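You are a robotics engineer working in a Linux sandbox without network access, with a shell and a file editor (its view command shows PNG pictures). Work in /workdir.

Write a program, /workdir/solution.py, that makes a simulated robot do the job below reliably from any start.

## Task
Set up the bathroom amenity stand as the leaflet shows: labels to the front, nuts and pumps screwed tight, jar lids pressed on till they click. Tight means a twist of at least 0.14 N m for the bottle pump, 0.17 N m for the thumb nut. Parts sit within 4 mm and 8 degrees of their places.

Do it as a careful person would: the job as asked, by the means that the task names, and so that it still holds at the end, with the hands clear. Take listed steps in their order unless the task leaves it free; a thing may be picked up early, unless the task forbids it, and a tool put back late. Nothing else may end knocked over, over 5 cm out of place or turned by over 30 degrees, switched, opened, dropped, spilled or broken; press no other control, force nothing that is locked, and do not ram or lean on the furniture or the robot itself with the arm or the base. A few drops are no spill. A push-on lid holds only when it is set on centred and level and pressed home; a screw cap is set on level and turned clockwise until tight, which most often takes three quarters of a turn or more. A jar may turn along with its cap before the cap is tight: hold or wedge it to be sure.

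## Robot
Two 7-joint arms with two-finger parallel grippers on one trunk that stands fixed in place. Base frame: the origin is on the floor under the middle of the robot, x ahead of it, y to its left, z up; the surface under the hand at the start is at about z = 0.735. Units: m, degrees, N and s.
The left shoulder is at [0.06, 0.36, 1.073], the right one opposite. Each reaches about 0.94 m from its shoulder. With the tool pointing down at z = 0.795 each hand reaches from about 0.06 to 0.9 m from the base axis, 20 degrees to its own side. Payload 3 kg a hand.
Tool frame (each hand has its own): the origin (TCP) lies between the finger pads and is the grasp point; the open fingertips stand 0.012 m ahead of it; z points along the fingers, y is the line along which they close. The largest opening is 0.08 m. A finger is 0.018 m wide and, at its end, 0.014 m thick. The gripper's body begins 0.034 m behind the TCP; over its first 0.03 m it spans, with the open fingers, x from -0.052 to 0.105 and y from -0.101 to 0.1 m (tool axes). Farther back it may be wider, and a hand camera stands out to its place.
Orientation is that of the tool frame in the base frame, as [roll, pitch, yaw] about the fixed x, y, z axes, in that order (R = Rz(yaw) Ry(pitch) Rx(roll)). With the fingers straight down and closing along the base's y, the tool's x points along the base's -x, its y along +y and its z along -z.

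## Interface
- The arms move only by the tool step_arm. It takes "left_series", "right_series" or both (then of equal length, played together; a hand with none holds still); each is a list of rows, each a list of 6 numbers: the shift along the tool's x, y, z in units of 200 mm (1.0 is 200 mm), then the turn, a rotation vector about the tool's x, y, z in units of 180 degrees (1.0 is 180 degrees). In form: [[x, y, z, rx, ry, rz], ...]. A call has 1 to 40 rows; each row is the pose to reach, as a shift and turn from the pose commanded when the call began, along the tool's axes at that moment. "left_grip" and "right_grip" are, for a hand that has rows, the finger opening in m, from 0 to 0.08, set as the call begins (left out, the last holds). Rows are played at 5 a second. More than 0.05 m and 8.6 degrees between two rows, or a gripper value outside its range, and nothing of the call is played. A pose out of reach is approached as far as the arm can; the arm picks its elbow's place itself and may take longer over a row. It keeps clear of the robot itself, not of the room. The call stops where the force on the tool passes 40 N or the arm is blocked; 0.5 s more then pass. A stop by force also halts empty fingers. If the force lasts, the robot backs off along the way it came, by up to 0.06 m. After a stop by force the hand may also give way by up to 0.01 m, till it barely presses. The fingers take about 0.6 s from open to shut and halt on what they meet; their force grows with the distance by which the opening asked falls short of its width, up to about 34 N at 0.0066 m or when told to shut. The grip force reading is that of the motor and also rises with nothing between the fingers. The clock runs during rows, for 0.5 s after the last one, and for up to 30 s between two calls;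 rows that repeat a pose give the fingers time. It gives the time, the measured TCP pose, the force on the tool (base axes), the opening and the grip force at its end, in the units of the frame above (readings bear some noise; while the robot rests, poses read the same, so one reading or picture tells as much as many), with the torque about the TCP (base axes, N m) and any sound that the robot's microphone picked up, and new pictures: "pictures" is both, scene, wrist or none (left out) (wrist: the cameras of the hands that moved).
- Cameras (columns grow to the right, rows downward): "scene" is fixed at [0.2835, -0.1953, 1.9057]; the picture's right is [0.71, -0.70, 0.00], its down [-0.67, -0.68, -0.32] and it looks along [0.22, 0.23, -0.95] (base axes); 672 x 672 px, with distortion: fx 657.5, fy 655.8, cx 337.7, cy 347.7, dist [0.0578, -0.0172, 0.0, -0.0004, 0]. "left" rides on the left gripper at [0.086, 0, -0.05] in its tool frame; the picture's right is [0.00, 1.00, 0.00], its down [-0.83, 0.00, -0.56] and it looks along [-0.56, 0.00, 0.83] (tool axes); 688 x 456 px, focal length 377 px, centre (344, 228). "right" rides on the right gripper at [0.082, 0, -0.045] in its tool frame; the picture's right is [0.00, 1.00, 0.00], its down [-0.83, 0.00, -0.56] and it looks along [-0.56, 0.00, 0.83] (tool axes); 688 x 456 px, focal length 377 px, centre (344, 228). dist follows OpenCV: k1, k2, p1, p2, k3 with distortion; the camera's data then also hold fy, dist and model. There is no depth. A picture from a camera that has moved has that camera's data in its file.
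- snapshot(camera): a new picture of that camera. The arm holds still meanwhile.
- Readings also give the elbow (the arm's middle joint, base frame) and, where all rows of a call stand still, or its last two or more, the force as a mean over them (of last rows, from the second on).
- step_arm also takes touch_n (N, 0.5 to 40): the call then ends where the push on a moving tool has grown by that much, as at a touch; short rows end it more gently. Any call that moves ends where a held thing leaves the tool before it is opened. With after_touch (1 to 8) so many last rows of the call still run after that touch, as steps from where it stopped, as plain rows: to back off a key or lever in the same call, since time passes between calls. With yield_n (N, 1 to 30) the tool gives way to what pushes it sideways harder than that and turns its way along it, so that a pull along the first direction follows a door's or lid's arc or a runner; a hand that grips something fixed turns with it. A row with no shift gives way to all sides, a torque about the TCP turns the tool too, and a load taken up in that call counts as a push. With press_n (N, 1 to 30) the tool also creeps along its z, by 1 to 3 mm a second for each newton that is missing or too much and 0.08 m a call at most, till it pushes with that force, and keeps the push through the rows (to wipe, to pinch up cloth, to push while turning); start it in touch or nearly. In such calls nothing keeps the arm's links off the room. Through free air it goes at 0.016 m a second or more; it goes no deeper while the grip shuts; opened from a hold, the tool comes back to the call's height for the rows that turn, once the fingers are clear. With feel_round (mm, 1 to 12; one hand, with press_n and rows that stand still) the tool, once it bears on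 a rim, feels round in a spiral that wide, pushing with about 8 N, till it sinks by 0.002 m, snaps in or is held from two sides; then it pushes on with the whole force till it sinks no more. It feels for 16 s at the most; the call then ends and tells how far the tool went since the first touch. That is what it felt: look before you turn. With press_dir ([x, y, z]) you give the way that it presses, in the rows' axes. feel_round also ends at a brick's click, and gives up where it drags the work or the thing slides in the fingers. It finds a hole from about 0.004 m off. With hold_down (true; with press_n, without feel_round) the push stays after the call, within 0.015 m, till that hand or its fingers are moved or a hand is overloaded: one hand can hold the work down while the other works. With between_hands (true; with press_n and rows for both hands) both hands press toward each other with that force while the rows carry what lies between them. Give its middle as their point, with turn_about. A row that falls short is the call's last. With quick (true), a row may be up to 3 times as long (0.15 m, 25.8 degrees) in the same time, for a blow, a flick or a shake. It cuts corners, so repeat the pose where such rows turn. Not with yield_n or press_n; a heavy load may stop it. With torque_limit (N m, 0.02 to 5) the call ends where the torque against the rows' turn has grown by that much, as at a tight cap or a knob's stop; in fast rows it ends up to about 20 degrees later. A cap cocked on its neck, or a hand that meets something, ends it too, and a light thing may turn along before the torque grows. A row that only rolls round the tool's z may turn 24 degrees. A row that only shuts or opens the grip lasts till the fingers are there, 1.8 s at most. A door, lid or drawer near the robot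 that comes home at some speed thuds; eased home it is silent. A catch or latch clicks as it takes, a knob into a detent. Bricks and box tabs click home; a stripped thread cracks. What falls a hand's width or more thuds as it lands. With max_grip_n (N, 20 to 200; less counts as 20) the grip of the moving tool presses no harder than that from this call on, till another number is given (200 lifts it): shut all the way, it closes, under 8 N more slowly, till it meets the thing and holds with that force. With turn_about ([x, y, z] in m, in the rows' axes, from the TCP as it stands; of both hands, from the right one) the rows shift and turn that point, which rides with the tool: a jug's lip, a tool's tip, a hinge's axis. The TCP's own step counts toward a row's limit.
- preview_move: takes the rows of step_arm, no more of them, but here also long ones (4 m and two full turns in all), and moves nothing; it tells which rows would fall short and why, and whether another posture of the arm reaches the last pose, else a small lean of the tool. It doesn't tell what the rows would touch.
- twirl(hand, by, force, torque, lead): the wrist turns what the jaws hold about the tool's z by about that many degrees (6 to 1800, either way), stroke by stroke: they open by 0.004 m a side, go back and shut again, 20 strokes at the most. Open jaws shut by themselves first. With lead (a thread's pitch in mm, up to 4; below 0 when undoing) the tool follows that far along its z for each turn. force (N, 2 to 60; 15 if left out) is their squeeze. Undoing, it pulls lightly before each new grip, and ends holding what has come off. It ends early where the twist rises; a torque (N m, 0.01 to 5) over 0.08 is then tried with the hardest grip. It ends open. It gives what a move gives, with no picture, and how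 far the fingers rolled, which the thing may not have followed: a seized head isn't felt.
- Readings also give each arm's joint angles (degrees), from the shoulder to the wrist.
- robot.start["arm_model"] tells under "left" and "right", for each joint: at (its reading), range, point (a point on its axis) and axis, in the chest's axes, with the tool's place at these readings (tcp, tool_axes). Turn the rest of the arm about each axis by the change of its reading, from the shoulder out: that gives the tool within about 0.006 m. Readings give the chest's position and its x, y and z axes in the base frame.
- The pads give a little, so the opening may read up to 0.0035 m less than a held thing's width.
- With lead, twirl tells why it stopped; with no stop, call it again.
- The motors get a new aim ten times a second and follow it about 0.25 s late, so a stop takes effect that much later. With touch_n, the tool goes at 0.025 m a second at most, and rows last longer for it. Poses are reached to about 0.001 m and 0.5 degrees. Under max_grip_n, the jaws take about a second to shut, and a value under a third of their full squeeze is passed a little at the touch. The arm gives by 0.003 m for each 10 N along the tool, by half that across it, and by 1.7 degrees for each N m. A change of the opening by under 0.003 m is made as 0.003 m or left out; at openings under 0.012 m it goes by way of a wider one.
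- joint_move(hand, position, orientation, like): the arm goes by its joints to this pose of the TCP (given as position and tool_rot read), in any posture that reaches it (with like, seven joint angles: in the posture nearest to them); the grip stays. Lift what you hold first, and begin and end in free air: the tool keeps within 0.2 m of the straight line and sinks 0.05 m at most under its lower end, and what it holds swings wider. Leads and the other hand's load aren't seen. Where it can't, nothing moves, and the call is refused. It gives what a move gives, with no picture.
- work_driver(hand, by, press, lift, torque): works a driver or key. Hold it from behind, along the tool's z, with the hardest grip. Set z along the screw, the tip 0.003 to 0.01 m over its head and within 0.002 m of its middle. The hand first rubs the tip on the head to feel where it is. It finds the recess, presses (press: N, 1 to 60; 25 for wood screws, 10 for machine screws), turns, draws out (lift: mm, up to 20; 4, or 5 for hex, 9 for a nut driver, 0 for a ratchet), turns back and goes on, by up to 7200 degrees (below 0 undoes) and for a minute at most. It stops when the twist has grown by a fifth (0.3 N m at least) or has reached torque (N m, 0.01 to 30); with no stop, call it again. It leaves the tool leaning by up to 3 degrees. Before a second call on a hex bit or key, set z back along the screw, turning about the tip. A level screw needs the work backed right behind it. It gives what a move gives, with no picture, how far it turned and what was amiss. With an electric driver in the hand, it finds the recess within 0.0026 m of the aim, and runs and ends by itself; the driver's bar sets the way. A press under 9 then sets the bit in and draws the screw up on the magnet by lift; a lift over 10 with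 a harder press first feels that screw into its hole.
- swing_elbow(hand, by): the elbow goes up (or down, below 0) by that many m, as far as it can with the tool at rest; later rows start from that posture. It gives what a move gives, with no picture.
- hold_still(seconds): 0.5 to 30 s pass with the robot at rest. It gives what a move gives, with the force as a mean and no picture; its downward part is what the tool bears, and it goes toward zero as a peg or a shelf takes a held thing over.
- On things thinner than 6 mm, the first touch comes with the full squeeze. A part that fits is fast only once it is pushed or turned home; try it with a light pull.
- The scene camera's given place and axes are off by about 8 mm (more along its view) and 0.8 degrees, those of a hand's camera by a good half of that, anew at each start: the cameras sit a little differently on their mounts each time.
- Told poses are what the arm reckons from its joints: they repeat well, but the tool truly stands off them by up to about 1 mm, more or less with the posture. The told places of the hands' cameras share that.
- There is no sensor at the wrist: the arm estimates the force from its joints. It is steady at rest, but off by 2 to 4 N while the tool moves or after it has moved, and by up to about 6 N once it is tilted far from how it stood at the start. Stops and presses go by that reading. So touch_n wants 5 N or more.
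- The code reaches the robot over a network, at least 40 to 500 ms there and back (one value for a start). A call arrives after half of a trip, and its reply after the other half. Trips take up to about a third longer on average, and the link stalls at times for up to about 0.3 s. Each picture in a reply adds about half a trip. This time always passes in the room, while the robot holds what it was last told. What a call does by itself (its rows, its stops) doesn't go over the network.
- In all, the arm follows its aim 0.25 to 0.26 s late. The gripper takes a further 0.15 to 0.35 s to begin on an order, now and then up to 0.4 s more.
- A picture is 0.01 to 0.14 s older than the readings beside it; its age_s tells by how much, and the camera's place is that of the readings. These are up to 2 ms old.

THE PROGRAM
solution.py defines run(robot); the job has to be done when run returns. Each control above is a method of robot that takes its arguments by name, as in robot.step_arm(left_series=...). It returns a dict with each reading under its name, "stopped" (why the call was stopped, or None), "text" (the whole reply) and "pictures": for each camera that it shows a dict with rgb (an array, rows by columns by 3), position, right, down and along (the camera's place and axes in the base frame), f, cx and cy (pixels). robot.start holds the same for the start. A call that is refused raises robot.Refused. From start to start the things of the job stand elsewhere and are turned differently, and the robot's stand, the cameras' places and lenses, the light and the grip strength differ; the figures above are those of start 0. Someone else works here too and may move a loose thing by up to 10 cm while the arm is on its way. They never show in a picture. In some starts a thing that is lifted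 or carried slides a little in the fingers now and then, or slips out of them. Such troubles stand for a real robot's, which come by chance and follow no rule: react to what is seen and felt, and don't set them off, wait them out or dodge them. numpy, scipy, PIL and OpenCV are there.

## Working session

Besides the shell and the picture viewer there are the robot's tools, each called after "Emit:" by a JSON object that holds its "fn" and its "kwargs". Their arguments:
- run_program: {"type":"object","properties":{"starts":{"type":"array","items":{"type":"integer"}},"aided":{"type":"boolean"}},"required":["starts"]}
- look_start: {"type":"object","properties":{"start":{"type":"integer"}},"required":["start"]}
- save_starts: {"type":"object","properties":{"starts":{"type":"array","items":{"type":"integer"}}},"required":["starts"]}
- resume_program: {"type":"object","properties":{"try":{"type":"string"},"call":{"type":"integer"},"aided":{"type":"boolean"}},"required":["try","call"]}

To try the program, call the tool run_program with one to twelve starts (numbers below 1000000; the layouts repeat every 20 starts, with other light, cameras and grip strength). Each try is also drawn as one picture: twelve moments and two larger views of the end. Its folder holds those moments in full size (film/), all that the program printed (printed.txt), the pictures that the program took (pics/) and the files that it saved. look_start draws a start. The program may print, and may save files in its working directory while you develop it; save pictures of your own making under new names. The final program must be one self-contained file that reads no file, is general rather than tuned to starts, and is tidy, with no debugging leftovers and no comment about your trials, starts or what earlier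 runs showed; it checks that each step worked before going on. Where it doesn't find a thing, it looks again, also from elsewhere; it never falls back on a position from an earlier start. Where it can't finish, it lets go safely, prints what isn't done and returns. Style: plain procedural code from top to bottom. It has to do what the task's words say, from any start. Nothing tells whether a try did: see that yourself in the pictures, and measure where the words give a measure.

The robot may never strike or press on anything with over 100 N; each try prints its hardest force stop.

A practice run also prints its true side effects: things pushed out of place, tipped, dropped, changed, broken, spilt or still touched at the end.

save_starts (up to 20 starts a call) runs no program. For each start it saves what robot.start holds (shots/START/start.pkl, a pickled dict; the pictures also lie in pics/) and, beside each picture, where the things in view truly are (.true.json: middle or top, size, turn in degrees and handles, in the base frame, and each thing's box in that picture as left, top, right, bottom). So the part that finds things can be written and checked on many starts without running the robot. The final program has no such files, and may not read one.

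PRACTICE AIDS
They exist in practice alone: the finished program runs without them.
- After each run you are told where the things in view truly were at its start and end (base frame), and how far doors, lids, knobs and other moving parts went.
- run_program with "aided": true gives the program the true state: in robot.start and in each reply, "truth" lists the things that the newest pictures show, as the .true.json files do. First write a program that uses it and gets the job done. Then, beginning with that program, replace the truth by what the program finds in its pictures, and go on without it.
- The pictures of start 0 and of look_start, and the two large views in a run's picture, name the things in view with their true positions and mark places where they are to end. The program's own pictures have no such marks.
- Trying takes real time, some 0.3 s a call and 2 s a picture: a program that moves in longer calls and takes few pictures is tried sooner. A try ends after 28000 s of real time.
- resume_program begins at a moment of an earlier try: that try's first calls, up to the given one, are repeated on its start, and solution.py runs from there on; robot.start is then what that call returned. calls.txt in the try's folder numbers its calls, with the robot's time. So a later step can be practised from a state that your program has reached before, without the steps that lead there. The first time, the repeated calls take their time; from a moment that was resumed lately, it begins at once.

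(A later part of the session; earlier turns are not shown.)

```bash
cd /workdir; cat src/a_shapes.py src/b_arm.py
```

```text
"""Sets up the bathroom amenity stand.

Lengths are in mm and angles in degrees. A pose is a 4 x 4 matrix in the stand's frame: the origin
lies on the table under the middle of the stand, x points to its back, y to its left and z up.
"""
import cv2
import numpy as np
from scipy.optimize import least_squares
from scipy.spatial import ConvexHull
from scipy.spatial.transform import Rotation

# ---------------------------------------------------------------- poses

UP = np.array([0.0, 0.0, 1.0])
DOWN = np.diag([-1.0, 1.0, -1.0, 1.0])


def pose(x=0.0, y=0.0, z=0.0, yaw=0.0, pitch=0.0, roll=0.0):
    turn = Rotation.from_euler("xyz", [roll, pitch, yaw], degrees=True)
    return frame(turn.as_matrix(), [x, y, z])


def frame(axes, origin):
    """Pose, or array of poses, with these axes and this origin."""
    result = np.zeros(np.shape(axes)[:-2] + (4, 4))
    result[..., :3, :3], result[..., :3, 3], result[..., 3, 3] = axes, origin, 1.0
    return result


def nudge(step):
    """Pose, or array of poses, from a shift and a rotation vector."""
    step = np.asarray(step, float)
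    return frame(Rotation.from_rotvec(step[..., 3:], degrees=True).as_matrix(), step[..., :3])


def as_step(place):
    return np.r_[place[:3, 3], Rotation.from_matrix(place[:3, :3]).as_rotvec(degrees=True)]


def shifted(place, shift):
    return frame(place[..., :3, :3], place[..., :3, 3] + shift)


def inv(place):
    return np.linalg.inv(place)


def moved(place, points):
    return points @ np.swapaxes(place[..., :3, :3], -1, -2) + place[..., None, :3, 3]


def norm(vectors):
    return np.linalg.norm(vectors, axis=-1)


def unit(vectors):
    return vectors / (norm(vectors)[..., None] + 1e-9)


def dot(a, b):
    return (a * b).sum(-1)


def angle(a, b):
    return np.degrees(np.arccos(np.clip(dot(unit(a), unit(b)), -1, 1)))


# ---------------------------------------------------------------- shapes


def ring(z, a, b=None, corner=None, count=40):
    """Level outline at height z: a circle, or a rectangle with round corners."""
    b, corner = b or a, a if corner is None else corner
    t = (np.arange(count) + 0.5) * 2 * np.pi / count
    x = np.sign(np.cos(t)) * (a - corner) + corner * np.cos(t)
    y = np.sign(np.sin(t)) * (b - corner) + corner * np.sin(t)
    return np.c_[x, y, np.full(count, z)]


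def stack(*rings):
    """Corner points of a convex solid."""
    return np.vstack([ring(*sizes) for sizes in rings])


def block(x0, x1, y0, y1, z0, z1, corner=0.0, place=np.eye(4)):
    """Box with round upright edges: its pose, half sizes and corner radius."""
    middle = pose((x0 + x1) / 2, (y0 + y1) / 2, (z0 + z1) / 2)
    return place @ middle, np.abs([x1 - x0, y1 - y0, z1 - z0]) / 2, corner


def rod(radius, z0, z1, x=0.0, y=0.0):
    return block(x - radius, x + radius, y - radius, y + radius, z0, z1, radius)


def bundle(blocks):
    """The blocks as arrays: inverse poses, half sizes and corner radii."""
    places, halves, corners = zip(*blocks)
    return inv(np.array(places)), np.array(halves), np.array(corners, float)


def distances(blocks, points):
    """Signed distance from each block of a bundle to each point."""
    inverse, half, corner = blocks
    local = np.abs(moved(inverse, points)) - half[:, None]
    x, y = local[..., 0] + corner[:, None], local[..., 1] + corner[:, None]
    side = np.hypot(np.maximum(x, 0), np.maximum(y, 0)) + np.minimum(np.maximum(x, y), 0)
    side, z = side - corner[:, None], local[..., 2]
    return np.hypot(np.maximum(side, 0), np.maximum(z, 0)) + np.minimum(np.maximum(side, z), 0)


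def shell(blocks, spacing):
    """Points that cover the surface of these blocks."""
    points = []
    for place, half, corner in blocks:
        axes = [np.linspace(-h, h, int(np.ceil(2 * h / spacing)) + 1) for h in half]
        grid = np.stack(np.meshgrid(*axes), -1).reshape(-1, 3)
        grid = grid[(np.abs(grid) > half - 1e-6).any(1)]
        core = np.clip(grid[:, :2], corner - half[:2], half[:2] - corner)
        out = grid[:, :2] - core
        grid[:, :2] = core + unit(out) * np.minimum(norm(out), corner)[:, None]
        points.append(moved(place, grid))
    return np.vstack(points)


def grips(width, middles, yaws, leans, cost=0.0, backs=(0,)):
    """Ways to hold a thing: the tool's pose in the thing's frame, the width there and a cost."""
    return [(pose(*middle, yaw, lean) @ DOWN @ pose(z=-back), width, cost + 0.15 * rank + back / 20)
            for rank, middle in enumerate(middles) for yaw in yaws for lean in leans for back in backs]


ROUND, SQUARE = range(0, 360, 15), range(0, 360, 90)
SLIGHT = (0, 6, -6, 12, -12, 19, -19, 26, -26, 34, -34)
STEEP = SLIGHT + (45, -45, 56, -56, 68, -68, 79, -79, 90, -90, 101, -101, 112, -112)
LABEL = np.array([[-22, -17.1, 23], [-22, 17.1, 23], [-22, 17.1, 62.7], [-22, -17.1, 62.7]])
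ON_ITS_SIDE = [pose(pitch=90) @ pose(yaw=yaw) for yaw in SQUARE]

# solids: convex pieces of the outline; lines: sharp edges, with the way they face; blocks: the room
# that the thing takes; yaws: turns about its axis that leave its place the same; rests: ways to lie.
KINDS = {
    "bottle": dict(
        solids=[stack((0, 20, 20, 3), (2.5, 22, 22, 4.8), (76.6, 21.9, 21.9, 4.8), (79, 19, 19, 3.8)),
                stack((79, 10.7), (101, 10.7), (102, 10))],
        lines=[(ring(102, 7.7), UP), (LABEL, np.array([-1.0, 0, 0]))],
        blocks=[block(-22, 22, -22, 22, 0, 79, 4.8), rod(10.7, 79, 102)],
        grips=grips(21.4, [(0, 0, 95)], ROUND, STEEP[:17])
        + grips(44, [(0, 0, 48), (0, 0, 60), (0, 0, 35), (0, 0, 72), (0, 0, 22)], SQUARE, STEEP, 0.3, (0, 10, 18)),
        yaws=[0], rests=ON_ITS_SIDE),
    "bar": dict(
        solids=[stack((0, 19, 130, 0, 4), (8, 19, 130, 0, 4))],
        lines=[(ring(8, 12.4) + [0, y, 0], UP) for y in (-65, 0, 65)]
        + [(ring(8, 3.7, count=16) + [0, y, 0], UP) for y in (-115, 115)],
        blocks=[block(-19, 19, -130, 130, 0, 8)],
        grips=grips(38, [(0, 0, 13.7), (0, 0, 9)], (90, 270), (0,))
        + grips(38, [(0, y, z) for y in (0, 20, -20) for z in (14.7, 9)], (90, 270), SLIGHT[1:], 0.3),
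        yaws=[0, 180], rests=[]),
    "nut": dict(
        solids=[stack((0, 11), (1, 11.9), (11, 11.9), (17, 10.4))],
        lines=[(ring(17, 10.4), UP)],
        blocks=[rod(11.8, 0, 17)],
        grips=grips(23, [(0, 0, 14.5)], ROUND, STEEP),
        yaws=ROUND, rests=ON_ITS_SIDE[:1]),
    "pump": dict(
        solids=[stack((0, 15), (15.5, 14.8), (19, 12.5)), stack((23, 10.7), (36, 10.7), (37, 9.8)),
                stack((30.5, 10, 3.5, 0, 4), (37, 10, 3.5, 0, 4)) - [15, 0, 0],
                stack((-73, 2.5, 2.5, 2.5, 12), (0, 2.5, 2.5, 2.5, 12))],
        lines=[],
        blocks=[rod(15, 0, 17), rod(11, 17, 37), block(-25, 0, -3.5, 3.5, 30.5, 37), rod(2.5, -73, 0)],
        grips=grips(30, [(0, 0, 15), (0, 0, 17.5)], [yaw for yaw in ROUND if abs(yaw % 180 - 90) > 40], STEEP),
        yaws=[0], rests=ON_ITS_SIDE),
    "sign": dict(
        solids=[stack((0, 2.4, 27.5, 0, 4), (74, 2.4, 27.5, 0, 4))],
        lines=[],
        blocks=[block(-2.4, 2.4, -27.5, 27.5, 0, 74)],
        grips=grips(4.8, [(0, 0, 68)], (90, 270), SLIGHT)
        + grips(55, [(0, 0, 62)], (0, 180), STEEP, 1.0, (0, 12, 16)),
        yaws=[0, 180], rests=ON_ITS_SIDE[:1]),
    "jar": dict(
        solids=[stack((0, 21), (1.2, 22), (52, 22.1))],
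        lines=[(ring(52, 18.8), UP), (ring(52, 22.1), UP)],
        blocks=[rod(22, 0, 52)],
        grips=grips(44, [(0, 0, 44), (0, 0, 50), (0, 0, 30)], ROUND, STEEP),
        yaws=ROUND, rests=ON_ITS_SIDE[:1]),
    "lid": dict(
        solids=[stack((6.5, 22.4), (17, 22.4), (17.4, 22.1)), stack((0, 18.3), (6.5, 18.3))],
        lines=[(ring(17.4, 22.1), UP)],
        blocks=[rod(22.5, 6.5, 17.5), rod(18.3, 0, 6.5)],
        grips=grips(44.5, [(0, 0, 19)], ROUND, SLIGHT),
        yaws=ROUND, rests=[]),
    "mug": dict(
        solids=[stack((0, 24.9), (1.5, 25.9), (78, 28.6))],
        lines=[(ring(78, 25.3), UP), (ring(78, 28.6), UP)],
        blocks=[rod(27.3, 0, 39), rod(28.6, 39, 78)],
        grips=grips(57, [(0, 0, 70), (0, 0, 77), (0, 0, 52), (0, 0, 38)], ROUND, STEEP),
        yaws=ROUND, rests=[pose(pitch=88)]),
    "dish": dict(
        solids=[stack((0, 25.2, 36.5, 4.4), (1.5, 26.4, 37.7, 5.4), (24, 26.8, 38.1, 5.4))],
        lines=[(ring(24, 23.7, 35, 2.4), UP), (ring(24, 26.7, 38, 5.4), UP)],
        blocks=[block(-26.7, 26.7, -38, 38, 0, 3, 5.4), block(-26.7, -23.7, -35, 35, 3, 24),
                block(23.7, 26.7, -35, 35, 3, 24), block(-24, 24, -38, -35, 3, 24),
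                block(-24, 24, 35, 38, 3, 24)],
        grips=grips(53.4, [(0, 0, 24.5), (0, 0, 18)], (90, 270), SLIGHT)
        + grips(3, [(x, 0, 24.5) for x in (-25.2, 25.2)], (90, 270), SLIGHT, 0.3),
        yaws=[0, 180], rests=ON_ITS_SIDE[:1]),
    "soap": dict(
        solids=[stack(*[(z, 18 - cut, 28 - cut, 7.7 - cut)
                        for rise, cut in ((6.7, 0), (3.5, 0.8), (1.1, 3.1), (0, 6.5))
                        for z in (rise, 26 - rise)])],
        lines=[],
        blocks=[block(-18, 18, -28, 28, 0, 26, 7.7)],
        grips=grips(56, [(0, 0, 27.5)], (0, 180), SLIGHT[:5])
        + grips(36, [(0, 0, 20)], (90, 270), STEEP, 0.3),
        yaws=[0, 180], rests=ON_ITS_SIDE[:2]),
}

# The stand: heights, light-floored pockets (x, y, half sizes, corner radius) and posts.
BOARD, FLOOR, SLAB, POST, STUD = 9.0, 16.9, 27.4, 98.0, 115.0
SLAB_OUTLINE = (-1.0, 0.0, 85.35, 186.7, 0.0)
POCKETS = [(45, y, 22.5, 22.5, 0) for y in (107, 42, -23)] \
    + [(-45, y, 27.1, 27.1, 27.1) for y in (148, 78)] \
    + [(-45, y, 22.6, 22.6, 22.6) for y in (12, -50)] + [(-45, -132.2, 27.65, 38.8, 0)]
POSTS = (157, -73)

# What stands fixed round the stand. The first blocks are tops on which things rest.
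TOPS = [block(-385, 485, -614, 659, -100, 0), block(-120, 188, -428, 428, -50, BOARD),
        block(-86.4, 84.4, -186.7, 186.7, -50, SLAB)]
FIXTURES = [rod(8, SLAB, POST, 45, y) for y in POSTS] + [rod(2.7, POST, STUD, 45, y) for y in POSTS] \
    + [block(120, 170, 231, 414, 0, 90), block(10, 60, -412, -398, 0, 23),
       block(130, 180, 84, 92, 0, 21), block(130, 180, -92, -84, 0, 21)]
WALLS = [block(48, 900, 540, 760, -100, 1500), block(-900, 900, -900, -614, -100, 1500),
         block(485, 900, -900, 900, -100, 1500),
         block(0, 200, -335, 335, -100, 310, place=pose(212, pitch=24))]

# The leaflet's steps: each part with its kind, its colour, its place and the part that it goes on.
PARTS = [
    ("shampoo bottle", "bottle", "orange", (45, 107, FLOOR), None),
    ("shower gel bottle", "bottle", "green", (45, 42, FLOOR), None),
    ("body lotion bottle", "bottle", "purple", (45, -23, FLOOR), None),
    ("locking bar", "bar", "white", (45, 42, POST), None),
    ("left thumb nut", "nut", "brass", (45, 157, 106), "locking bar"),
    ("right thumb nut", "nut", "brass", (45, -73, 106), "locking bar"),
    ("shampoo pump", "pump", "black", (45, 107, 107), "shampoo bottle"),
    ("shower gel pump", "pump", "black", (45, 42, 107), "shower gel bottle"),
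    ("body lotion pump", "pump", "black", (45, -23, 107), "body lotion bottle"),
    ("sign", "sign", "teal", (45.4, -138.2, FLOOR), None),
    ("blue jar", "jar", "blue", (-45, 12, FLOOR), None),
    ("pink jar", "jar", "pink", (-45, -50, FLOOR), None),
    ("blue jar's lid", "lid", "tan", (-45, 12, 62.4), "blue jar"),
    ("pink jar's lid", "lid", "tan", (-45, -50, 62.4), "pink jar"),
    ("right mug", "mug", "white", (-45, 78, FLOOR), None),
    ("left mug", "mug", "white", (-45, 148, FLOOR), None),
    ("soap dish", "dish", "white", (-45, -132.2, FLOOR), None),
    ("soap", "soap", "yellow", (-45, -132.2, FLOOR + 3), "soap dish"),
]

# For each kind: how far over its place it is let go or starts to screw, and how deep it is in by then.
SEATS = dict(bottle=(0, 10.5), bar=(0, 21), nut=(6.4, 3), pump=(9.5, 76), sign=(0, 10.5), jar=(0, 10.5),
             lid=(0, 6.5), mug=(0, 10.5), dish=(0, 10.5), soap=(7.5, 13))

# Where the holders beside the stand would have their parts; these are the first poses to be checked.
HOLDERS = dict(bar=[pose(155, 0, 21)], sign=[pose(35, -405, BOARD, 90)],
               pump=[pose(145, y, 90) for y in (261, 323, 385)])

# ---------------------------------------------------------------- state

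arms = {}    # for each hand: readings, calibration and what it holds
things = {}  # for each part: kind, colour, pose and whether it is in its place
link = {}    # the robot and its last reply

# ---------------------------------------------------------------- the arms

ROLL_RANGE = {"left": (-209, 119), "right": (-119, 209)}
LENS, LENS_AXIS = np.array([86.0, 0.0, -50.0]), np.array([-0.563, 0.0, 0.826])
FINGER = shell([block(-9, 9, 0, 14, -7, 12.5), block(-10.5, 10.5, 1, 17, -22, -7),
                block(-13, 13, 1, 26, -34, -22)], 4.7)
PALM = shell([block(-20, 20, -103, 103, -110, -34, 6), block(-53, -28, -18, 18, -82, -44),
              block(-14, 14, -14, 14, -14, 14, place=pose(96, 0, -65, pitch=-34)),
              block(-35, 35, -5, 5, -5, 5, place=pose(55, 0, -83, pitch=-24))], 9)
CUFF = shell([block(-45, 45, -45, 97, -160, -106, 25), block(-6, 6, -105, -45, -135, -106)], 14)


def hand_points(width):
    """Points on the hand in the tool's frame, and how far each has to keep from things."""
    finger = FINGER + [0, width / 2, 0]
    points = np.vstack([finger, finger * [1, -1, 1], PALM, CUFF])
    return points, np.repeat([0.7, 2.0, 5.0], [2 * len(FINGER), len(PALM), len(CUFF)])


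def posture(hand, tools):
    """How the arm would stand at these tool poses, with its elbow up."""
    shoulder = moved(inv(arms[hand]["stand"]), arms[hand]["shoulder"][None])[0]
    along, point = tools[..., :3, 2], tools[..., :3, 3]

    def across(vector, axis):
        return vector - dot(vector, axis)[..., None] * axis

    outward = unit((point - shoulder) * [1, 1, 0])
    offset = unit(across(outward, along))
    for _ in range(5):
        wrist = point - 207 * along - 88 * offset
        span, line = norm(wrist - shoulder), unit(wrist - shoulder)
        bend = np.arccos(np.clip((393 ** 2 + span ** 2 - 327 ** 2) / (2 * 393 * span), -1, 1)) + 0.211
        forearm = line * np.cos(bend)[..., None] - unit(across(UP, line)) * np.sin(bend)[..., None]
        offset = unit(across(forearm + 0.25 * outward, along))
    back = -tools[..., :3, 0]
    roll = np.degrees(np.arctan2(dot(np.cross(back, offset), along), dot(back, offset)))
    middle = np.mean(ROLL_RANGE[hand])
    return dict(wrist=wrist, forearm=forearm, side=np.cross(offset, along), span=span,
                roll=(roll - middle + 180) % 360 - 180 + middle,
                fold=np.degrees(np.arctan2(dot(forearm, offset), dot(forearm, along))),
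                twist=angle(offset, across(outward, along)))


def lean_cost(lean):
    return lean / 25 + (lean / 60) ** 2


def strain(hand, tools):
    """Cost of holding the tool at these poses; infinite where the arm can't."""
    arm = posture(hand, tools)
    lean = angle(tools[..., :3, 2], -UP)
    spare = np.minimum(arm["roll"] - ROLL_RANGE[hand][0], ROLL_RANGE[hand][1] - arm["roll"])
    able = (arm["span"] < 713) & (arm["span"] > 270) & (spare > 16 + 0.25 * lean) \
        & (arm["fold"] > 0.3 * lean - 3) & (arm["twist"] < 70)
    cost = lean_cost(lean) + np.maximum(arm["span"] - 690, 0) / 25 + np.maximum(45 - spare, 0) / 25 \
        + np.maximum(20 - arm["fold"], 0) / 20
    return np.where(able, cost, np.inf)


def blocks_of(name, place):
    return [(place @ own, half, corner) for own, half, corner in KINDS[things[name]["kind"]]["blocks"]]


def part_blocks(without=()):
    """The blocks of all parts whose places are known."""
    return [piece for name, thing in things.items() if thing["pose"] is not None and name not in without
            for piece in blocks_of(name, thing["pose"])]


def obstacles(hand, without=(), more=()):
    """Everything that this hand could run into, as a bundle that begins with the tops."""
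    idle = moved(inv(arms[hand]["stand"]), rest_point(other(hand))[None])[0]
    idle_arm = block(-450, 60, -110, 135, -15, 500, place=pose(*idle))
    return bundle(TOPS + FIXTURES + WALLS + part_blocks(without) + [idle_arm] + list(more))


def gaps(hand, tool, body, blocks):
    """Spare room between each block and the arm, whose hand and load are given as body."""
    points, needs = moved(tool, body[0]), body[1]
    arm = posture(hand, tool)
    wrist, side, forearm, axis = arm["wrist"], arm["side"], arm["forearm"], tool[:3, 2]
    balls = np.array([tool[:3, 3] - 185 * axis, tool[:3, 3] - 245 * axis, wrist, wrist + 45 * side,
                      wrist + 80 * side, wrist + 72 * side - 80 * forearm,
                      wrist + 55 * side - 160 * forearm, wrist - 250 * forearm, points.mean(0)])
    reach = norm(points - balls[-1]).max()
    clear = distances(blocks, balls) - [58, 58, 66, 62, 58, 55, 55, 70, reach]
    near = clear[:, -1] < 25
    clear[near, -1] = (distances([part[near] for part in blocks], points) - needs).min(1)
    return clear.min(1)


def other(hand):
    return "left" if hand == "right" else "right"


def rest_point(hand):
    """Where an idle hand waits, in the base frame."""
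    return arms[hand]["shoulder"] + [370, 0, -10]


def reading(hand, name):
    return link["reply"][f"{hand}_{name}"]


def told_pose(hand):
    axes = Rotation.from_euler("xyz", reading(hand, "tool_rot"), degrees=True).as_matrix()
    return frame(axes, 1000 * np.array(reading(hand, "position")))


def tool_pose(hand):
    return inv(arms[hand]["stand"]) @ told_pose(hand)


def opening(hand):
    return 1000 * reading(hand, "gripper_width")


def roll_of(hand):
    return reading(hand, "joint angles")[6] * (1 if hand == "left" else -1)


def play(hand, steps, width=None, **options):
    """Plays steps (shift and rotation vector in the tool's axes) and tells why they stopped."""
    options[f"{hand}_series"] = (np.array(steps, float) / [200, 200, 200, 180, 180, 180]).tolist()
    if width is not None:
        options[f"{hand}_grip"] = float(np.clip(width, 0, 80)) / 1000
    link["reply"] = link["robot"].step_arm(**options)
    link["heard"] += link["reply"]["text"].partition("heard:")[2].partition("\n")[0]
    log_call(hand, steps, width, options)  # DEV
    return link["reply"]["stopped"]


def follow(hand, path, width=None, picture=False, **options):
    """Moves through these poses, in as many calls as it takes; tells why it stopped."""
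    while path:
        start = tool_pose(hand)
        path = between(start, path[0], 48, 8.4) + path[1:]
        steps = [as_step(inv(start) @ place) for place in path[:40]]
        count = next((i for i, step in enumerate(steps) if norm(step[3:]) > 150), len(steps))
        path = path[count:]
        if picture and not path:
            options["pictures"] = "wrist"
        stopped = play(hand, steps[:count], width, **options)
        if stopped:
            return stopped
    return None


def roll(hand, degrees, sink=0.0, width=None, rate=23.5, hold=0, **options):
    """Turns the tool about its own axis, clockwise as seen from behind, while it goes ahead by sink."""
    count = max(1, int(np.ceil(abs(degrees) / rate)))
    steps = [[0, 0, sink * k / count, 0, 0, degrees * k / count] for k in range(1, count + 1)]
    return play(hand, steps + steps[-1:] * hold, width, **options)


def between(start, goal, shift=45.0, turn=8.0, laps=0):
    """Even steps from start to goal; laps adds whole turns about the vertical."""
    change = Rotation.from_matrix(goal[:3, :3] @ start[:3, :3].T)
    quaternion = change.as_quat(canonical=True)
    yaw = np.degrees(2 * np.arctan2(quaternion[2], quaternion[3])) + 360 * laps
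    tip = (Rotation.from_rotvec(-yaw * UP, degrees=True) * change).as_rotvec(degrees=True)
    way = goal[:3, 3] - start[:3, 3]
    count = int(max(1, np.ceil(norm(way) / shift), np.ceil((abs(yaw) + norm(tip)) / turn)))
    parts = np.arange(1, count + 1)[:, None] / count
    turns = Rotation.from_rotvec(parts * yaw * UP, degrees=True) \
        * Rotation.from_rotvec(parts * tip, degrees=True)
    return list(frame(turns.as_matrix() @ start[:3, :3], start[:3, 3] + parts * way))


def swing(hand, start, goal):
    """Steps from start to goal that turn the way the last joint allows, or None."""
    for laps in (0, 1, -1):
        path = between(start, goal, laps=laps)
        arm = posture(hand, np.array([start] + path))
        if np.abs(np.diff(arm["roll"])).max() < 90 and arm["span"][1:].max() < 716 \
                and arm["span"][1:].min() > 240 and arm["twist"][1:].max() < 80:
            return path
    return None


def load_points(hand, width):
    """Like hand_points, with the thing in the hand added."""
    points, needs = hand_points(width)
    if arms[hand]["holds"]:
        name, grip = arms[hand]["holds"], arms[hand]["grip"]
        load = moved(inv(grip), shell(KINDS[things[name]["kind"]]["blocks"], 7))
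        points, needs = np.vstack([points, load]), np.r_[needs, np.full(len(load), 1.0)]
    return points, needs


def route(hand, goal, width):
    """Path to the goal: up as far as is needed, across and down. None if there is none."""
    start, blocks = tool_pose(hand), obstacles(hand, [arms[hand]["holds"]])
    body = load_points(hand, width)
    base = max(min(start[2, 3], 170), goal[2, 3])
    if not arms[hand]["holds"] and norm((goal - start)[:2, 3]) > 40:
        base = max(base, 150)
    inward = unit((moved(inv(arms[hand]["stand"]), rest_point(hand)[None])[0] - start[:3, 3]) * [1, 1, 0])
    best, best_merit = None, -np.inf
    for detour in (False, True):
        for rise in (0, 25, 50, 80, 120, 170):
            first, last = (shifted(end, UP * max(base + rise - end[2, 3], 0)) for end in (start, goal))
            corners = [first, last]
            if detour:
                pivot = first[:3, 3] + 150 * inward
                corners[1:1] = [frame(first[:3, :3], pivot), frame(last[:3, :3], pivot)]
            legs = [swing(hand, a, b) for a, b in zip(corners, corners[1:])]
            if None in legs:
                continue
            across = [first] + sum(legs, [])
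            room = min(gaps(hand, place, body, blocks).min() for place in across)
            merit = min(room, 18) - 0.03 * rise - 3 * detour
            if room > 0 and merit > best_merit:
                up = between(start, first, 35) + [first] if first[2, 3] > start[2, 3] + 1 else []
                down = [last] + between(last, goal, 35) if last[2, 3] > goal[2, 3] + 1 else []
                best, best_merit = up + sum((leg + leg[-1:] for leg in legs), [])[:-1] + down, merit
            if best_merit > 18 - 0.03 * rise - 3 * detour - 0.7:
                return best
    return best


def travel(hand, goal, width=None, picture=False):
    """Brings the tool to the goal through free air, after the other hand has made way."""
    if not arms[other(hand)]["resting"]:
        rest(other(hand))
    arms[hand]["resting"] = False
    go(hand, goal, width, picture)


def go(hand, goal, width=None, picture=False):
    path = route(hand, goal, max(opening(hand), width or 0))
    if path is None:
        raise RuntimeError(f"no free way for the {hand} hand")
    stopped = follow(hand, path + [goal] * 2, width, picture)
    miss = as_step(inv(goal) @ tool_pose(hand))
    if stopped or norm(miss[:3]) > 6 or norm(miss[3:]) > 4:
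        raise RuntimeError(f"the {hand} hand didn't arrive: {stopped}")


def rest(hand):
    go(hand, inv(arms[hand]["stand"]) @ pose(*rest_point(hand)) @ DOWN)
    arms[hand]["resting"] = True


def wake(robot):
    """Takes the first readings and draws both hands back to where they wait."""
    link.update(robot=robot, reply=robot.start, heard="", rooms={}, aim=None)
    chest = 1000 * np.array(robot.start["chest position"])
    for hand in ROLL_RANGE:
        arms[hand] = dict(shoulder=chest + 1000 * np.array(robot.start["arm_model"][hand]["point"][0]),
                          stand=np.eye(4), mount=np.eye(4), holds=None, grip=None, resting=True,
                          gain=np.ones(3, np.float32), failed=[])
    for hand in ROLL_RANGE:
        start, goal = tool_pose(hand), pose(*rest_point(hand)) @ DOWN
        back = frame(start[:3, :3], [goal[0, 3], start[1, 3], goal[2, 3]])
        follow(hand, between(start, back) + between(back, goal), 80)
```

```bash
cd /workdir; cat src/e_plan.py src/f_parts.py src/y_exp.py src/z_dev.py
```

```text
# ---------------------------------------------------------------- planning

NO_MOVE = dict(cost=np.inf)


def way_out(tool):
    """The way by which open fingers come to a thing and leave it: upward, between the jaws."""
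    return unit(UP - tool[:3, 1] * tool[2, 1])


def room_cost(hand, name, place, grip, width):
    """What the lack of room round the thing costs for this grip, and the opening to use there."""
    tool, own = place @ grip, blocks_of(name, place)
    key = (hand, width, tuple(np.round(tool[:3].ravel() + 0.001, 2)))
    if key not in link["rooms"]:
        blocks, above = obstacles(hand, [name], own), shifted(tool, 60 * way_out(tool))
        way = [shifted(tool, back * way_out(tool)) for back in (0, 15, 35)] \
            + [shifted(above, rise * UP) for rise in (0, 45, 100)]
        best = (np.inf, 0)
        for slack, cost in ((2.5, 0.9), (5, 0.3), (9, 0.0)):
            wide, room = min(width + 2 * slack, 80), np.inf
            for step in way:
                room = np.minimum(room, gaps(hand, step, hand_points(wide), blocks))
                if room.min() < -1:
                    break
            if room.min() > -1:
                tight = max(8 - room[len(TOPS):-len(own)].min(), 0) / 5 + 2 * max(-room.min(), 0)
                best = min(best, (cost + tight, wide))
            elif room[:-len(own)].min() < -1:
                break
        link["rooms"][key] = best
    return link["rooms"][key]


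def reach_cost(hand, tools):
    """The strain at these poses and above them, with a surcharge near poses that have failed."""
    cost = np.maximum(strain(hand, tools), strain(hand, shifted(tools, 80 * UP)))
    for failed in arms[hand]["failed"]:
        apart = norm(tools[:, :3, 3] - failed[:3, 3]) / 120 + norm(tools[:, :3, 0] - failed[:3, 0]) \
            + 2 * norm(tools[:, :3, 2] - failed[:3, 2])
        cost = cost + 2 * np.maximum(1 - apart, 0)
    return cost


def best_put(hand, name, grip, width, targets, limit=9.0):
    """The cheapest of the target poses for a thing that is held by this grip."""
    overhang = max(1 - moved(targets[0] @ grip, hand_points(width + 10)[0][:2 * len(FINGER)])[:, 2].min(), 0)
    targets = shifted(targets, overhang * UP)
    best, costs = NO_MOVE, reach_cost(hand, targets @ grip) + (overhang / 4) ** 2
    for index in np.argsort(costs):
        if costs[index] >= min(limit, best["cost"] - 0.05):
            break
        cost, wide = room_cost(hand, name, targets[index], grip, width)
        if costs[index] + cost < min(limit, best["cost"]):
            best = dict(cost=costs[index] + cost, target=targets[index], release=wide)
    return best


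def askew_grips(name, place):
    """Grips for a thing that is far off or hemmed in: the usual ones, shifted and tipped to gain room."""
    kind, random, found = KINDS[things[name]["kind"]], np.random.default_rng(2), []
    holds, _, prices = (np.array(column) for column in zip(*kind["grips"]))
    bounds, skin = np.array([6, 0.01, 6, 26, 8, 32]), shell(kind["blocks"], 2.5)

    def squeeze(index, change):
        """The changed grip, centred on the thing; its width; how much narrower it is 5 mm less deep."""
        grip = holds[index] @ nudge(change)
        x, y, z = moved(inv(grip), skin).T
        beside = [3 * (np.maximum(np.abs(x) - 9, 0) + np.maximum(z - tip, 0)) for tip in (12.5, 7.5)]
        full, less = [np.array([(y - off).max(), (-y - off).max()]) for off in beside]
        return grip @ pose(y=(full[0] - full[1]) / 2), full.sum(), (full - less).max()

    def wants(change, index, hand, blocks):
        grip, width, taper = squeeze(index, change)
        tool, body, count = place @ grip, hand_points(width + 5), len(kind["blocks"])
        room = np.min([gaps(hand, shifted(tool, back * way_out(tool)), body, blocks) for back in (0, 25)], 0)
        arm = posture(hand, tool)
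        short = np.r_[3 * (2.5 - room[:len(TOPS)]), 7 - room[len(TOPS):-count], 6 * (0.7 - room[-count:]),
                      3 * (taper - 3.5), 2 * (width - 70), arm["span"] - 704,
                      abs(arm["roll"] - np.mean(ROLL_RANGE[hand])) - 137]
        return np.r_[np.maximum(short, 0) ** 2 / 4, change / bounds * [1, 0, 1, 1.6, 0.5, 1.6], prices[index]]

    for hand in arms:
        blocks = obstacles(hand, [name], blocks_of(name, place))
        indices, changes = random.integers(len(holds), size=30000), random.uniform(-bounds, bounds, (30000, 6))
        able = np.flatnonzero(strain(hand, place @ holds[indices] @ nudge(changes)) < 3.5)[:1200]
        for k in sorted(able, key=lambda k: norm(wants(changes[k], indices[k], hand, blocks)))[:16]:
            fit = least_squares(lambda step: wants(step - 50, indices[k], hand, blocks), changes[k] + 50,
                                bounds=(50 - bounds, 50 + bounds), diff_step=1e-4, x_scale=bounds, max_nfev=35)
            grip, width, taper = squeeze(indices[k], fit.x - 50)
            if taper < 6 and width < 74:
                found.append((grip, width, prices[indices[k]] + np.abs(fit.x[[3, 5]] - 50).sum() / 15))
    return found


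def best_move(name, place, targets, lean=180, more=(), limit=9.0):
    """The cheapest hand, grip and target for bringing the thing from its place to one of the targets.

    lean limits the tool's slant at the target; more holds grips beside the usual ones.
    """
    options = KINDS[things[name]["kind"]]["grips"] + list(more)
    holds, widths, prices = (np.array(column) for column in zip(*options))
    slant = angle((targets[0] @ holds)[:, :3, 2], -UP)
    hands, best = list(arms), dict(cost=limit)
    costs = np.array([prices + reach_cost(hand, place @ holds) for hand in hands])
    bounds = costs + np.where(slant < lean, lean_cost(slant), np.inf)
    for side, index in zip(*np.unravel_index(np.argsort(bounds, axis=None)[:6000], bounds.shape)):
        if bounds[side, index] >= best["cost"] - 0.1:
            break
        hand, grip, width, cost = hands[side], holds[index], widths[index], costs[side, index]
        if cost + reach_cost(hand, targets @ grip).min() < best["cost"]:
            room, wide = room_cost(hand, name, place, grip, width)
            put = best_put(hand, name, grip, width, targets, best["cost"] - cost - room)
            if put is not NO_MOVE:
                best = dict(put, cost=cost + room + put["cost"], hand=hand, grip=grip, width=width,
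                            wide=wide, targets=targets)
    return best if "hand" in best else NO_MOVE


def seats(name):
    """The poses in which the part can be set into its place."""
    kind = things[name]["kind"]
    seat = shifted(things[name]["goal"], SEATS[kind][0] * UP)
    return np.array([seat @ pose(yaw=yaw) for yaw in KINDS[kind]["yaws"]])


def free_places(name, attitude=np.eye(4)):
    """Poses in which the thing, tipped like attitude, can be set down on free table between the arms."""
    kind, middle = things[name]["kind"], inv(arms["left"]["stand"])[1, 3]
    blocks, skin = bundle(TOPS[1:] + part_blocks([name])), shell(KINDS[kind]["blocks"], 15)
    centred = frame(attitude[:3, :3], np.zeros(3))
    centred = shifted(centred, -middle_of(kind, centred) * [1, 1, 0] - lowest(kind, centred) * UP)
    yaws = KINDS[kind]["yaws"] if kind == "bar" else ROUND[::2]
    spots = []
    for x in (-170, -205, -240, -280):
        for y in middle + np.arange(-240, 241, 40):
            places = np.array([pose(x, y, 0, yaw) @ centred for yaw in yaws])
            places = places[places[:, 0, 2] < 0.4]
            room = distances(blocks, moved(places, skin).reshape(-1, 3)).min(1)
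            if room.min() > 12:
                crowd = np.maximum(80 - room[2:], 0).sum() / 60
                spots.append((abs(y - middle) / 150 + abs(x + 175) / 100 + crowd, len(spots), places))
    if not spots:
        raise RuntimeError("no free room on the table")
    return np.vstack([places for _, _, places in sorted(spots)[:4]])


def plan_move(name, park=False):
    """The next move for a part: into its place if that can be done well, else on to free table."""
    link["rooms"], thing = {}, things[name]
    kind, place, detour = thing["kind"], thing["pose"], 1 + 1.5 * thing["moves"]
    lean = dict(nut=2, lid=2, pump=70, sign=70).get(kind, 36)
    move = NO_MOVE if park else dict(best_move(name, place, seats(name), lean, limit=12), final=True)
    if move["cost"] > 3 and kind not in ("pump", "sign"):
        upright = free_places(name)
        relay = best_move(name, place, upright, limit=11)
        if relay["cost"] > 3:
            attitude = place if levelled(kind, place, 50) is None else levelled(kind, place, 50)
            aside = best_move(name, place, free_places(name, attitude), more=askew_grips(name, place), limit=20)
            if aside["cost"] + (0 if attitude[2, 2] > 0.9 else 4 + detour) < relay["cost"]:
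                relay = aside
        onward = best_move(name, upright[0], seats(name), lean)["cost"] if np.isfinite(move["cost"]) else 0
        if relay["cost"] + detour + onward < move["cost"]:
            move = dict(relay, final=False)
    if not np.isfinite(move["cost"]):
        raise RuntimeError("no grip has room")
    log("plan", name, move["hand"], "final" if move["final"] else "relay", move["cost"], "grip", as_step(move["grip"] @ DOWN), move["width"], move["wide"], move["release"], "to", as_step(move["target"]))  # DEV
    return move

# ---------------------------------------------------------------- keeping track of the parts

TABLE = ((-380, -610), (400, 600))
SIDE_AIMS = ((-120, 260), (-130, 420), (150, 440), (150, 280), (30, 350))
MIDDLE_AIMS = ((170, 90), (0, 80), (-200, 90), (-270, 330))


def around(point):
    """The region to which a thing at this point may have been moved."""
    return point[:2] - 140, point[:2] + 140


def hand_for(point):
    """The hand to look at this point with: the one that is at work, unless it is too far off."""
    def effort(hand):
        way = moved(arms[hand]["stand"], point[None])[0] - arms[hand]["shoulder"]
        return max(norm(way[:2]), 760) + 0.2 * abs(way[1]) + 70 * arms[hand]["resting"]

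    return min(arms, key=effort)


def sweep(hand, aims):
    """Pictures of these points, mirrored to the hand's own half of the table."""
    side, views = 1 if hand == "left" else -1, []
    for x, y in aims:
        views.append(look(hand, np.array([x, y * side, 30.0]), 300, views))
    return views


def take_stock(views, without=None):
    """Searches the views for the loose parts that are missing or no longer where they were."""
    loose = [name for name in things if not things[name]["done"] and name != without]
    for name in sorted(loose, key=lambda name: (things[name]["pose"] is None, things[name]["colour"] == "white")):
        thing = things[name]
        near, hints = TABLE, HOLDERS.get(thing["kind"], [])
        if thing["pose"] is not None:
            middle = middle_of(thing["kind"], thing["pose"])
            chosen = best_views(views, middle, name)
            if len(chosen) < 2 or support(name, thing["pose"], chosen) > 0.5:
                continue
            near, hints = around(middle), [thing["pose"]]
        mark, place = search(name, views, near, hints)
        if thing["pose"] is None or mark < 0.55 or norm(middle_of(thing["kind"], place) - middle) > 3:  # DEV
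            log("stock", name, mark, None if place is None else as_step(place))  # DEV
        if mark > 0.55:
            thing["pose"] = place


def survey():
    """Calibrates both hands on the stand and finds the parts."""
    for name, kind, colour, goal, base in PARTS:
        things[name] = dict(kind=kind, colour=colour, goal=pose(*goal), base=base, pose=None, moves=0,
                            fastened=False, done=False)
    first, views = find_stand(), []
    for hand in (first, other(first)):
        seen = measure_stand(hand)
        feel_height(hand, seen)
        views += seen + sweep(hand, SIDE_AIMS + ((230, 150),))
    find_leaflet(views)
    take_stock(views)
    for kind in ("nut", "pump", "lid", "mug"):
        twins = sorted((thing for thing in things.values() if thing["kind"] == kind and thing["pose"] is not None),
                       key=lambda thing: thing["goal"][1, 3])
        for thing, place in zip(twins, sorted((thing["pose"] for thing in twins), key=lambda place: place[1, 3])):
            thing["pose"] = place


def locate(name, views=()):
    """Measures the part's pose anew from close by; if it isn't there, searches the whole table."""
    thing, kind, views = things[name], things[name]["kind"], list(views)
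    for _ in range(4):
        if thing["pose"] is None:
            take_stock(sum((sweep(hand, SIDE_AIMS + MIDDLE_AIMS) for hand in arms), []))
        if thing["pose"] is None:
            break
        aim = middle_of(kind, thing["pose"])
        hand = views[0]["hand"] if views else hand_for(aim)
        for count in (2, 3, 4, 5):
            while len(views) < count:
                views.append(look(hand, aim, 240, views, name))
            mark, place = search(name, views, around(aim), [thing["pose"]])
            sure = mark > 0.65
            if sure and kind == "bottle":
                place, sure = face_label(name, place, views)
            if sure or (count > 2 and mark < 0.65):
                break
        log("located", name, mark, sure, len(views), None if place is None else as_step(place), "views", [view["id"] for view in views])  # DEV
        thing["pose"] = place if mark > 0.45 else None
        if mark > 0.45 and norm(middle_of(kind, place) - aim) < 45:
            take_stock(views, name)
            return
        views = []
    raise RuntimeError("it isn't to be seen")


def stand_as_seen(view):
    """The stand's pose in this view, which shows the small errors of the arm in this posture."""
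    seen, sigma = np.eye(4), np.array([1.5, 1.5, 0.7, 0.1, 0.1, 0.2])
    for reach in (9, 5, 3):
        points, spots, normals = stand_edges(dict(view, told=seen_told(view, seen)), reach)
        if len(points) < 30:
            return np.eye(4)

        def misses(change):
            local = moved(inv(camera_pose(view)) @ nudge(change), points)
            return dot(pixels(view, local) - spots, normals)

        change = as_step(seen)
        for scale in (reach, reach / 3, reach / 6):
            weight = 1 / np.hypot(misses(change), scale) / np.sqrt(max(1, len(points) / 60))
            change = least_squares(lambda step: np.r_[weight * misses(step), step / sigma], change, method="lm").x
        seen = nudge(change)
    log("stand seen", as_step(seen), len(points), np.median(np.abs(misses(change))))  # DEV
    return seen if np.median(np.abs(misses(change))) < 0.7 else np.eye(4)


def seen_told(view, seen):
    stand = arms[view["hand"]]["stand"]
    return stand @ inv(seen) @ inv(stand) @ view["told"]


def fit_in_hand(view):
    """Corrects the grip by what the hand's camera shows of the held thing; tells if it has slid."""
    arm = arms[view["hand"]]
    name, tool = arm["holds"], inv(arm["stand"]) @ view["tool"]
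    believed = tool @ inv(arm["grip"])
    place = fit_pose(name, believed, [view], (5, 4, 3, 2), (0.5, 0.3, 0.3, 0.5, 0.7, 1), tool)
    steady = best = agreement(name, place, view)[0]
    if steady < 0.75:
        for sag in (0, 3, 6, 10, 15):
            for tip in (0, 5, -5, 11, -11, 20, -20, 32, -32):
                start = shifted(tool @ pose(pitch=tip) @ inv(arm["grip"]), -sag * way_out(tool))
                trial = fit_pose(name, start, [view], (8, 5, 3, 2), (3, 0.3, 3, 1, 6, 2), tool)
                mark, share = agreement(name, trial, view)
                mark = mark * min(1, 4 * share) - 0.002 * (sag + abs(tip))
                if mark > max(best, steady + 0.12):
                    best, place = mark, trial
    change = as_step(inv(tool) @ place @ arm["grip"])
    log("in hand", name, steady, best, change, "view", view["id"])  # DEV
    arm["grip"] = inv(place) @ tool
    return norm(change[:3]) > 2.5 or norm(change[3:]) > 2.5


_go = go
import os
MODE = int(os.getcwd().split("start")[-1]) // 20 % 2

def go(hand, goal, width=None, picture=False):
    _go(hand, goal, width, picture)
    pics = link["reply"]["pictures"]
    q = reading(hand, "joint angles"); t = link["reply"]["time_s"]; e = reading(hand, "elbow"); p = tool_pose(hand)
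    if abs(q[2]) > 10:
        try:
            if MODE == 0:
                link["reply"] = link["robot"].swing_elbow(hand=hand, by=0.3)
            else:
                s = 1 if hand == "left" else -1
                link["reply"] = link["robot"].joint_move(hand=hand, position=reading(hand, "position"), orientation=reading(hand, "tool_rot"), like=[q[0] + q[2] * np.cos(np.radians(q[1])), q[1], 0, q[3], 0, q[5], s * float(posture(hand, p)["roll"])])
            r = link["reply"]
            log("ELBOW", MODE, hand[0], np.round(q), "->", np.round(reading(hand, "joint angles")), "model", round(float(posture(hand, p)["roll"])), "dz", reading(hand, "elbow")[2] - e[2], "dt", r["time_s"] - t, as_step(inv(p) @ tool_pose(hand)).round(1), r["stopped"] or "", [l for l in r["text"].split("\n") if not l.startswith(("left_", "right_", "chest", "time", "stops so", "stopped")) and "joints allow" not in l] or "")
        except link["robot"].Refused as x:
            log("REFUSED", np.round(q), x)
        if picture:
            follow(hand, [goal] * 2, picture=True)


def persist(step, name):
    pass


# ---- DEV
import pickle as _pickle, time as _time
_VIEWS, _T0, _CALLS = [], _time.time(), [0]
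np.set_printoptions(precision=2, suppress=True, linewidth=200)


def log(*a):
    with open("log.txt", "a") as f:
        print(*[round(float(x), 3) if isinstance(x, (float, np.floating)) else x for x in a], file=f)


def log_call(hand, steps, width, options):
    r = link["reply"]; _CALLS[0] += 1
    extra = [l for l in r["text"].split("\n") if not l.startswith(("left_", "right_", "chest", "time", "stops so", "stopped")) and "joints allow" not in l]
    p = posture(hand, tool_pose(hand)); t = tool_pose(hand)
    log(f"  c{_CALLS[0]} {hand[0]} t{r['time_s']} n{len(steps)} w{width and round(width, 1)}", {k: v for k, v in options.items() if not k.startswith(hand) and k != "pictures"} or "", t[:3, 3].round(1), t[:3, 2], "W", round(opening(hand), 1), "F", reading(hand, "wrist_force"),
        "q", [round(q) for q in reading(hand, "joint angles")], "model", round(float(p["fold"])), round(float(p["roll"])), (r["stopped"] or "")[:110], extra or "")
    with open("post.txt", "a") as f:
        print(hand, *told_pose(hand)[:3].ravel(), *reading(hand, "joint angles"), *reading(hand, "elbow"), file=f)


def log_view(view, picture):
    view["id"] = len(_VIEWS)
    _VIEWS.append({**{k: v for k, v in view.items() if k != "rgb"}, "png": cv2.imencode(".png", np.asarray(picture["rgb"]))[1], "call": _CALLS[0], "truth": link["reply"].get("truth"),
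                   "things": {n: dict(t) for n, t in things.items()}, "holds": arms[view["hand"]]["holds"], "grip": arms[view["hand"]]["grip"]})


def dump():
    _pickle.dump(dict(views=_VIEWS, arms=arms, things=things), open("views.pkl", "wb"))
    log("real", _time.time() - _T0, "cpu", _time.process_time())


def save_state(name):
    _pickle.dump(dict(arms=arms, things=things, wall=WALLS[3], call=_CALLS[0]), open(f"state_{list(things).index(name):02d}.pkl", "wb"))


_run, _persist = globals().get("run"), globals().get("persist")


def persist(step, name):
    try:
        _persist(step, name)
    except RuntimeError as e:
        log("GAVE UP", name, e); print("gave up", name, e)
        link["gave"] = link.get("gave", 0) + 1
        if link["gave"] > 2:
            raise


def run(robot):
    import traceback
    try:
        _run(robot)
    except Exception:
        log(traceback.format_exc()); print(traceback.format_exc()[-500:])
    finally:
        dump()
```

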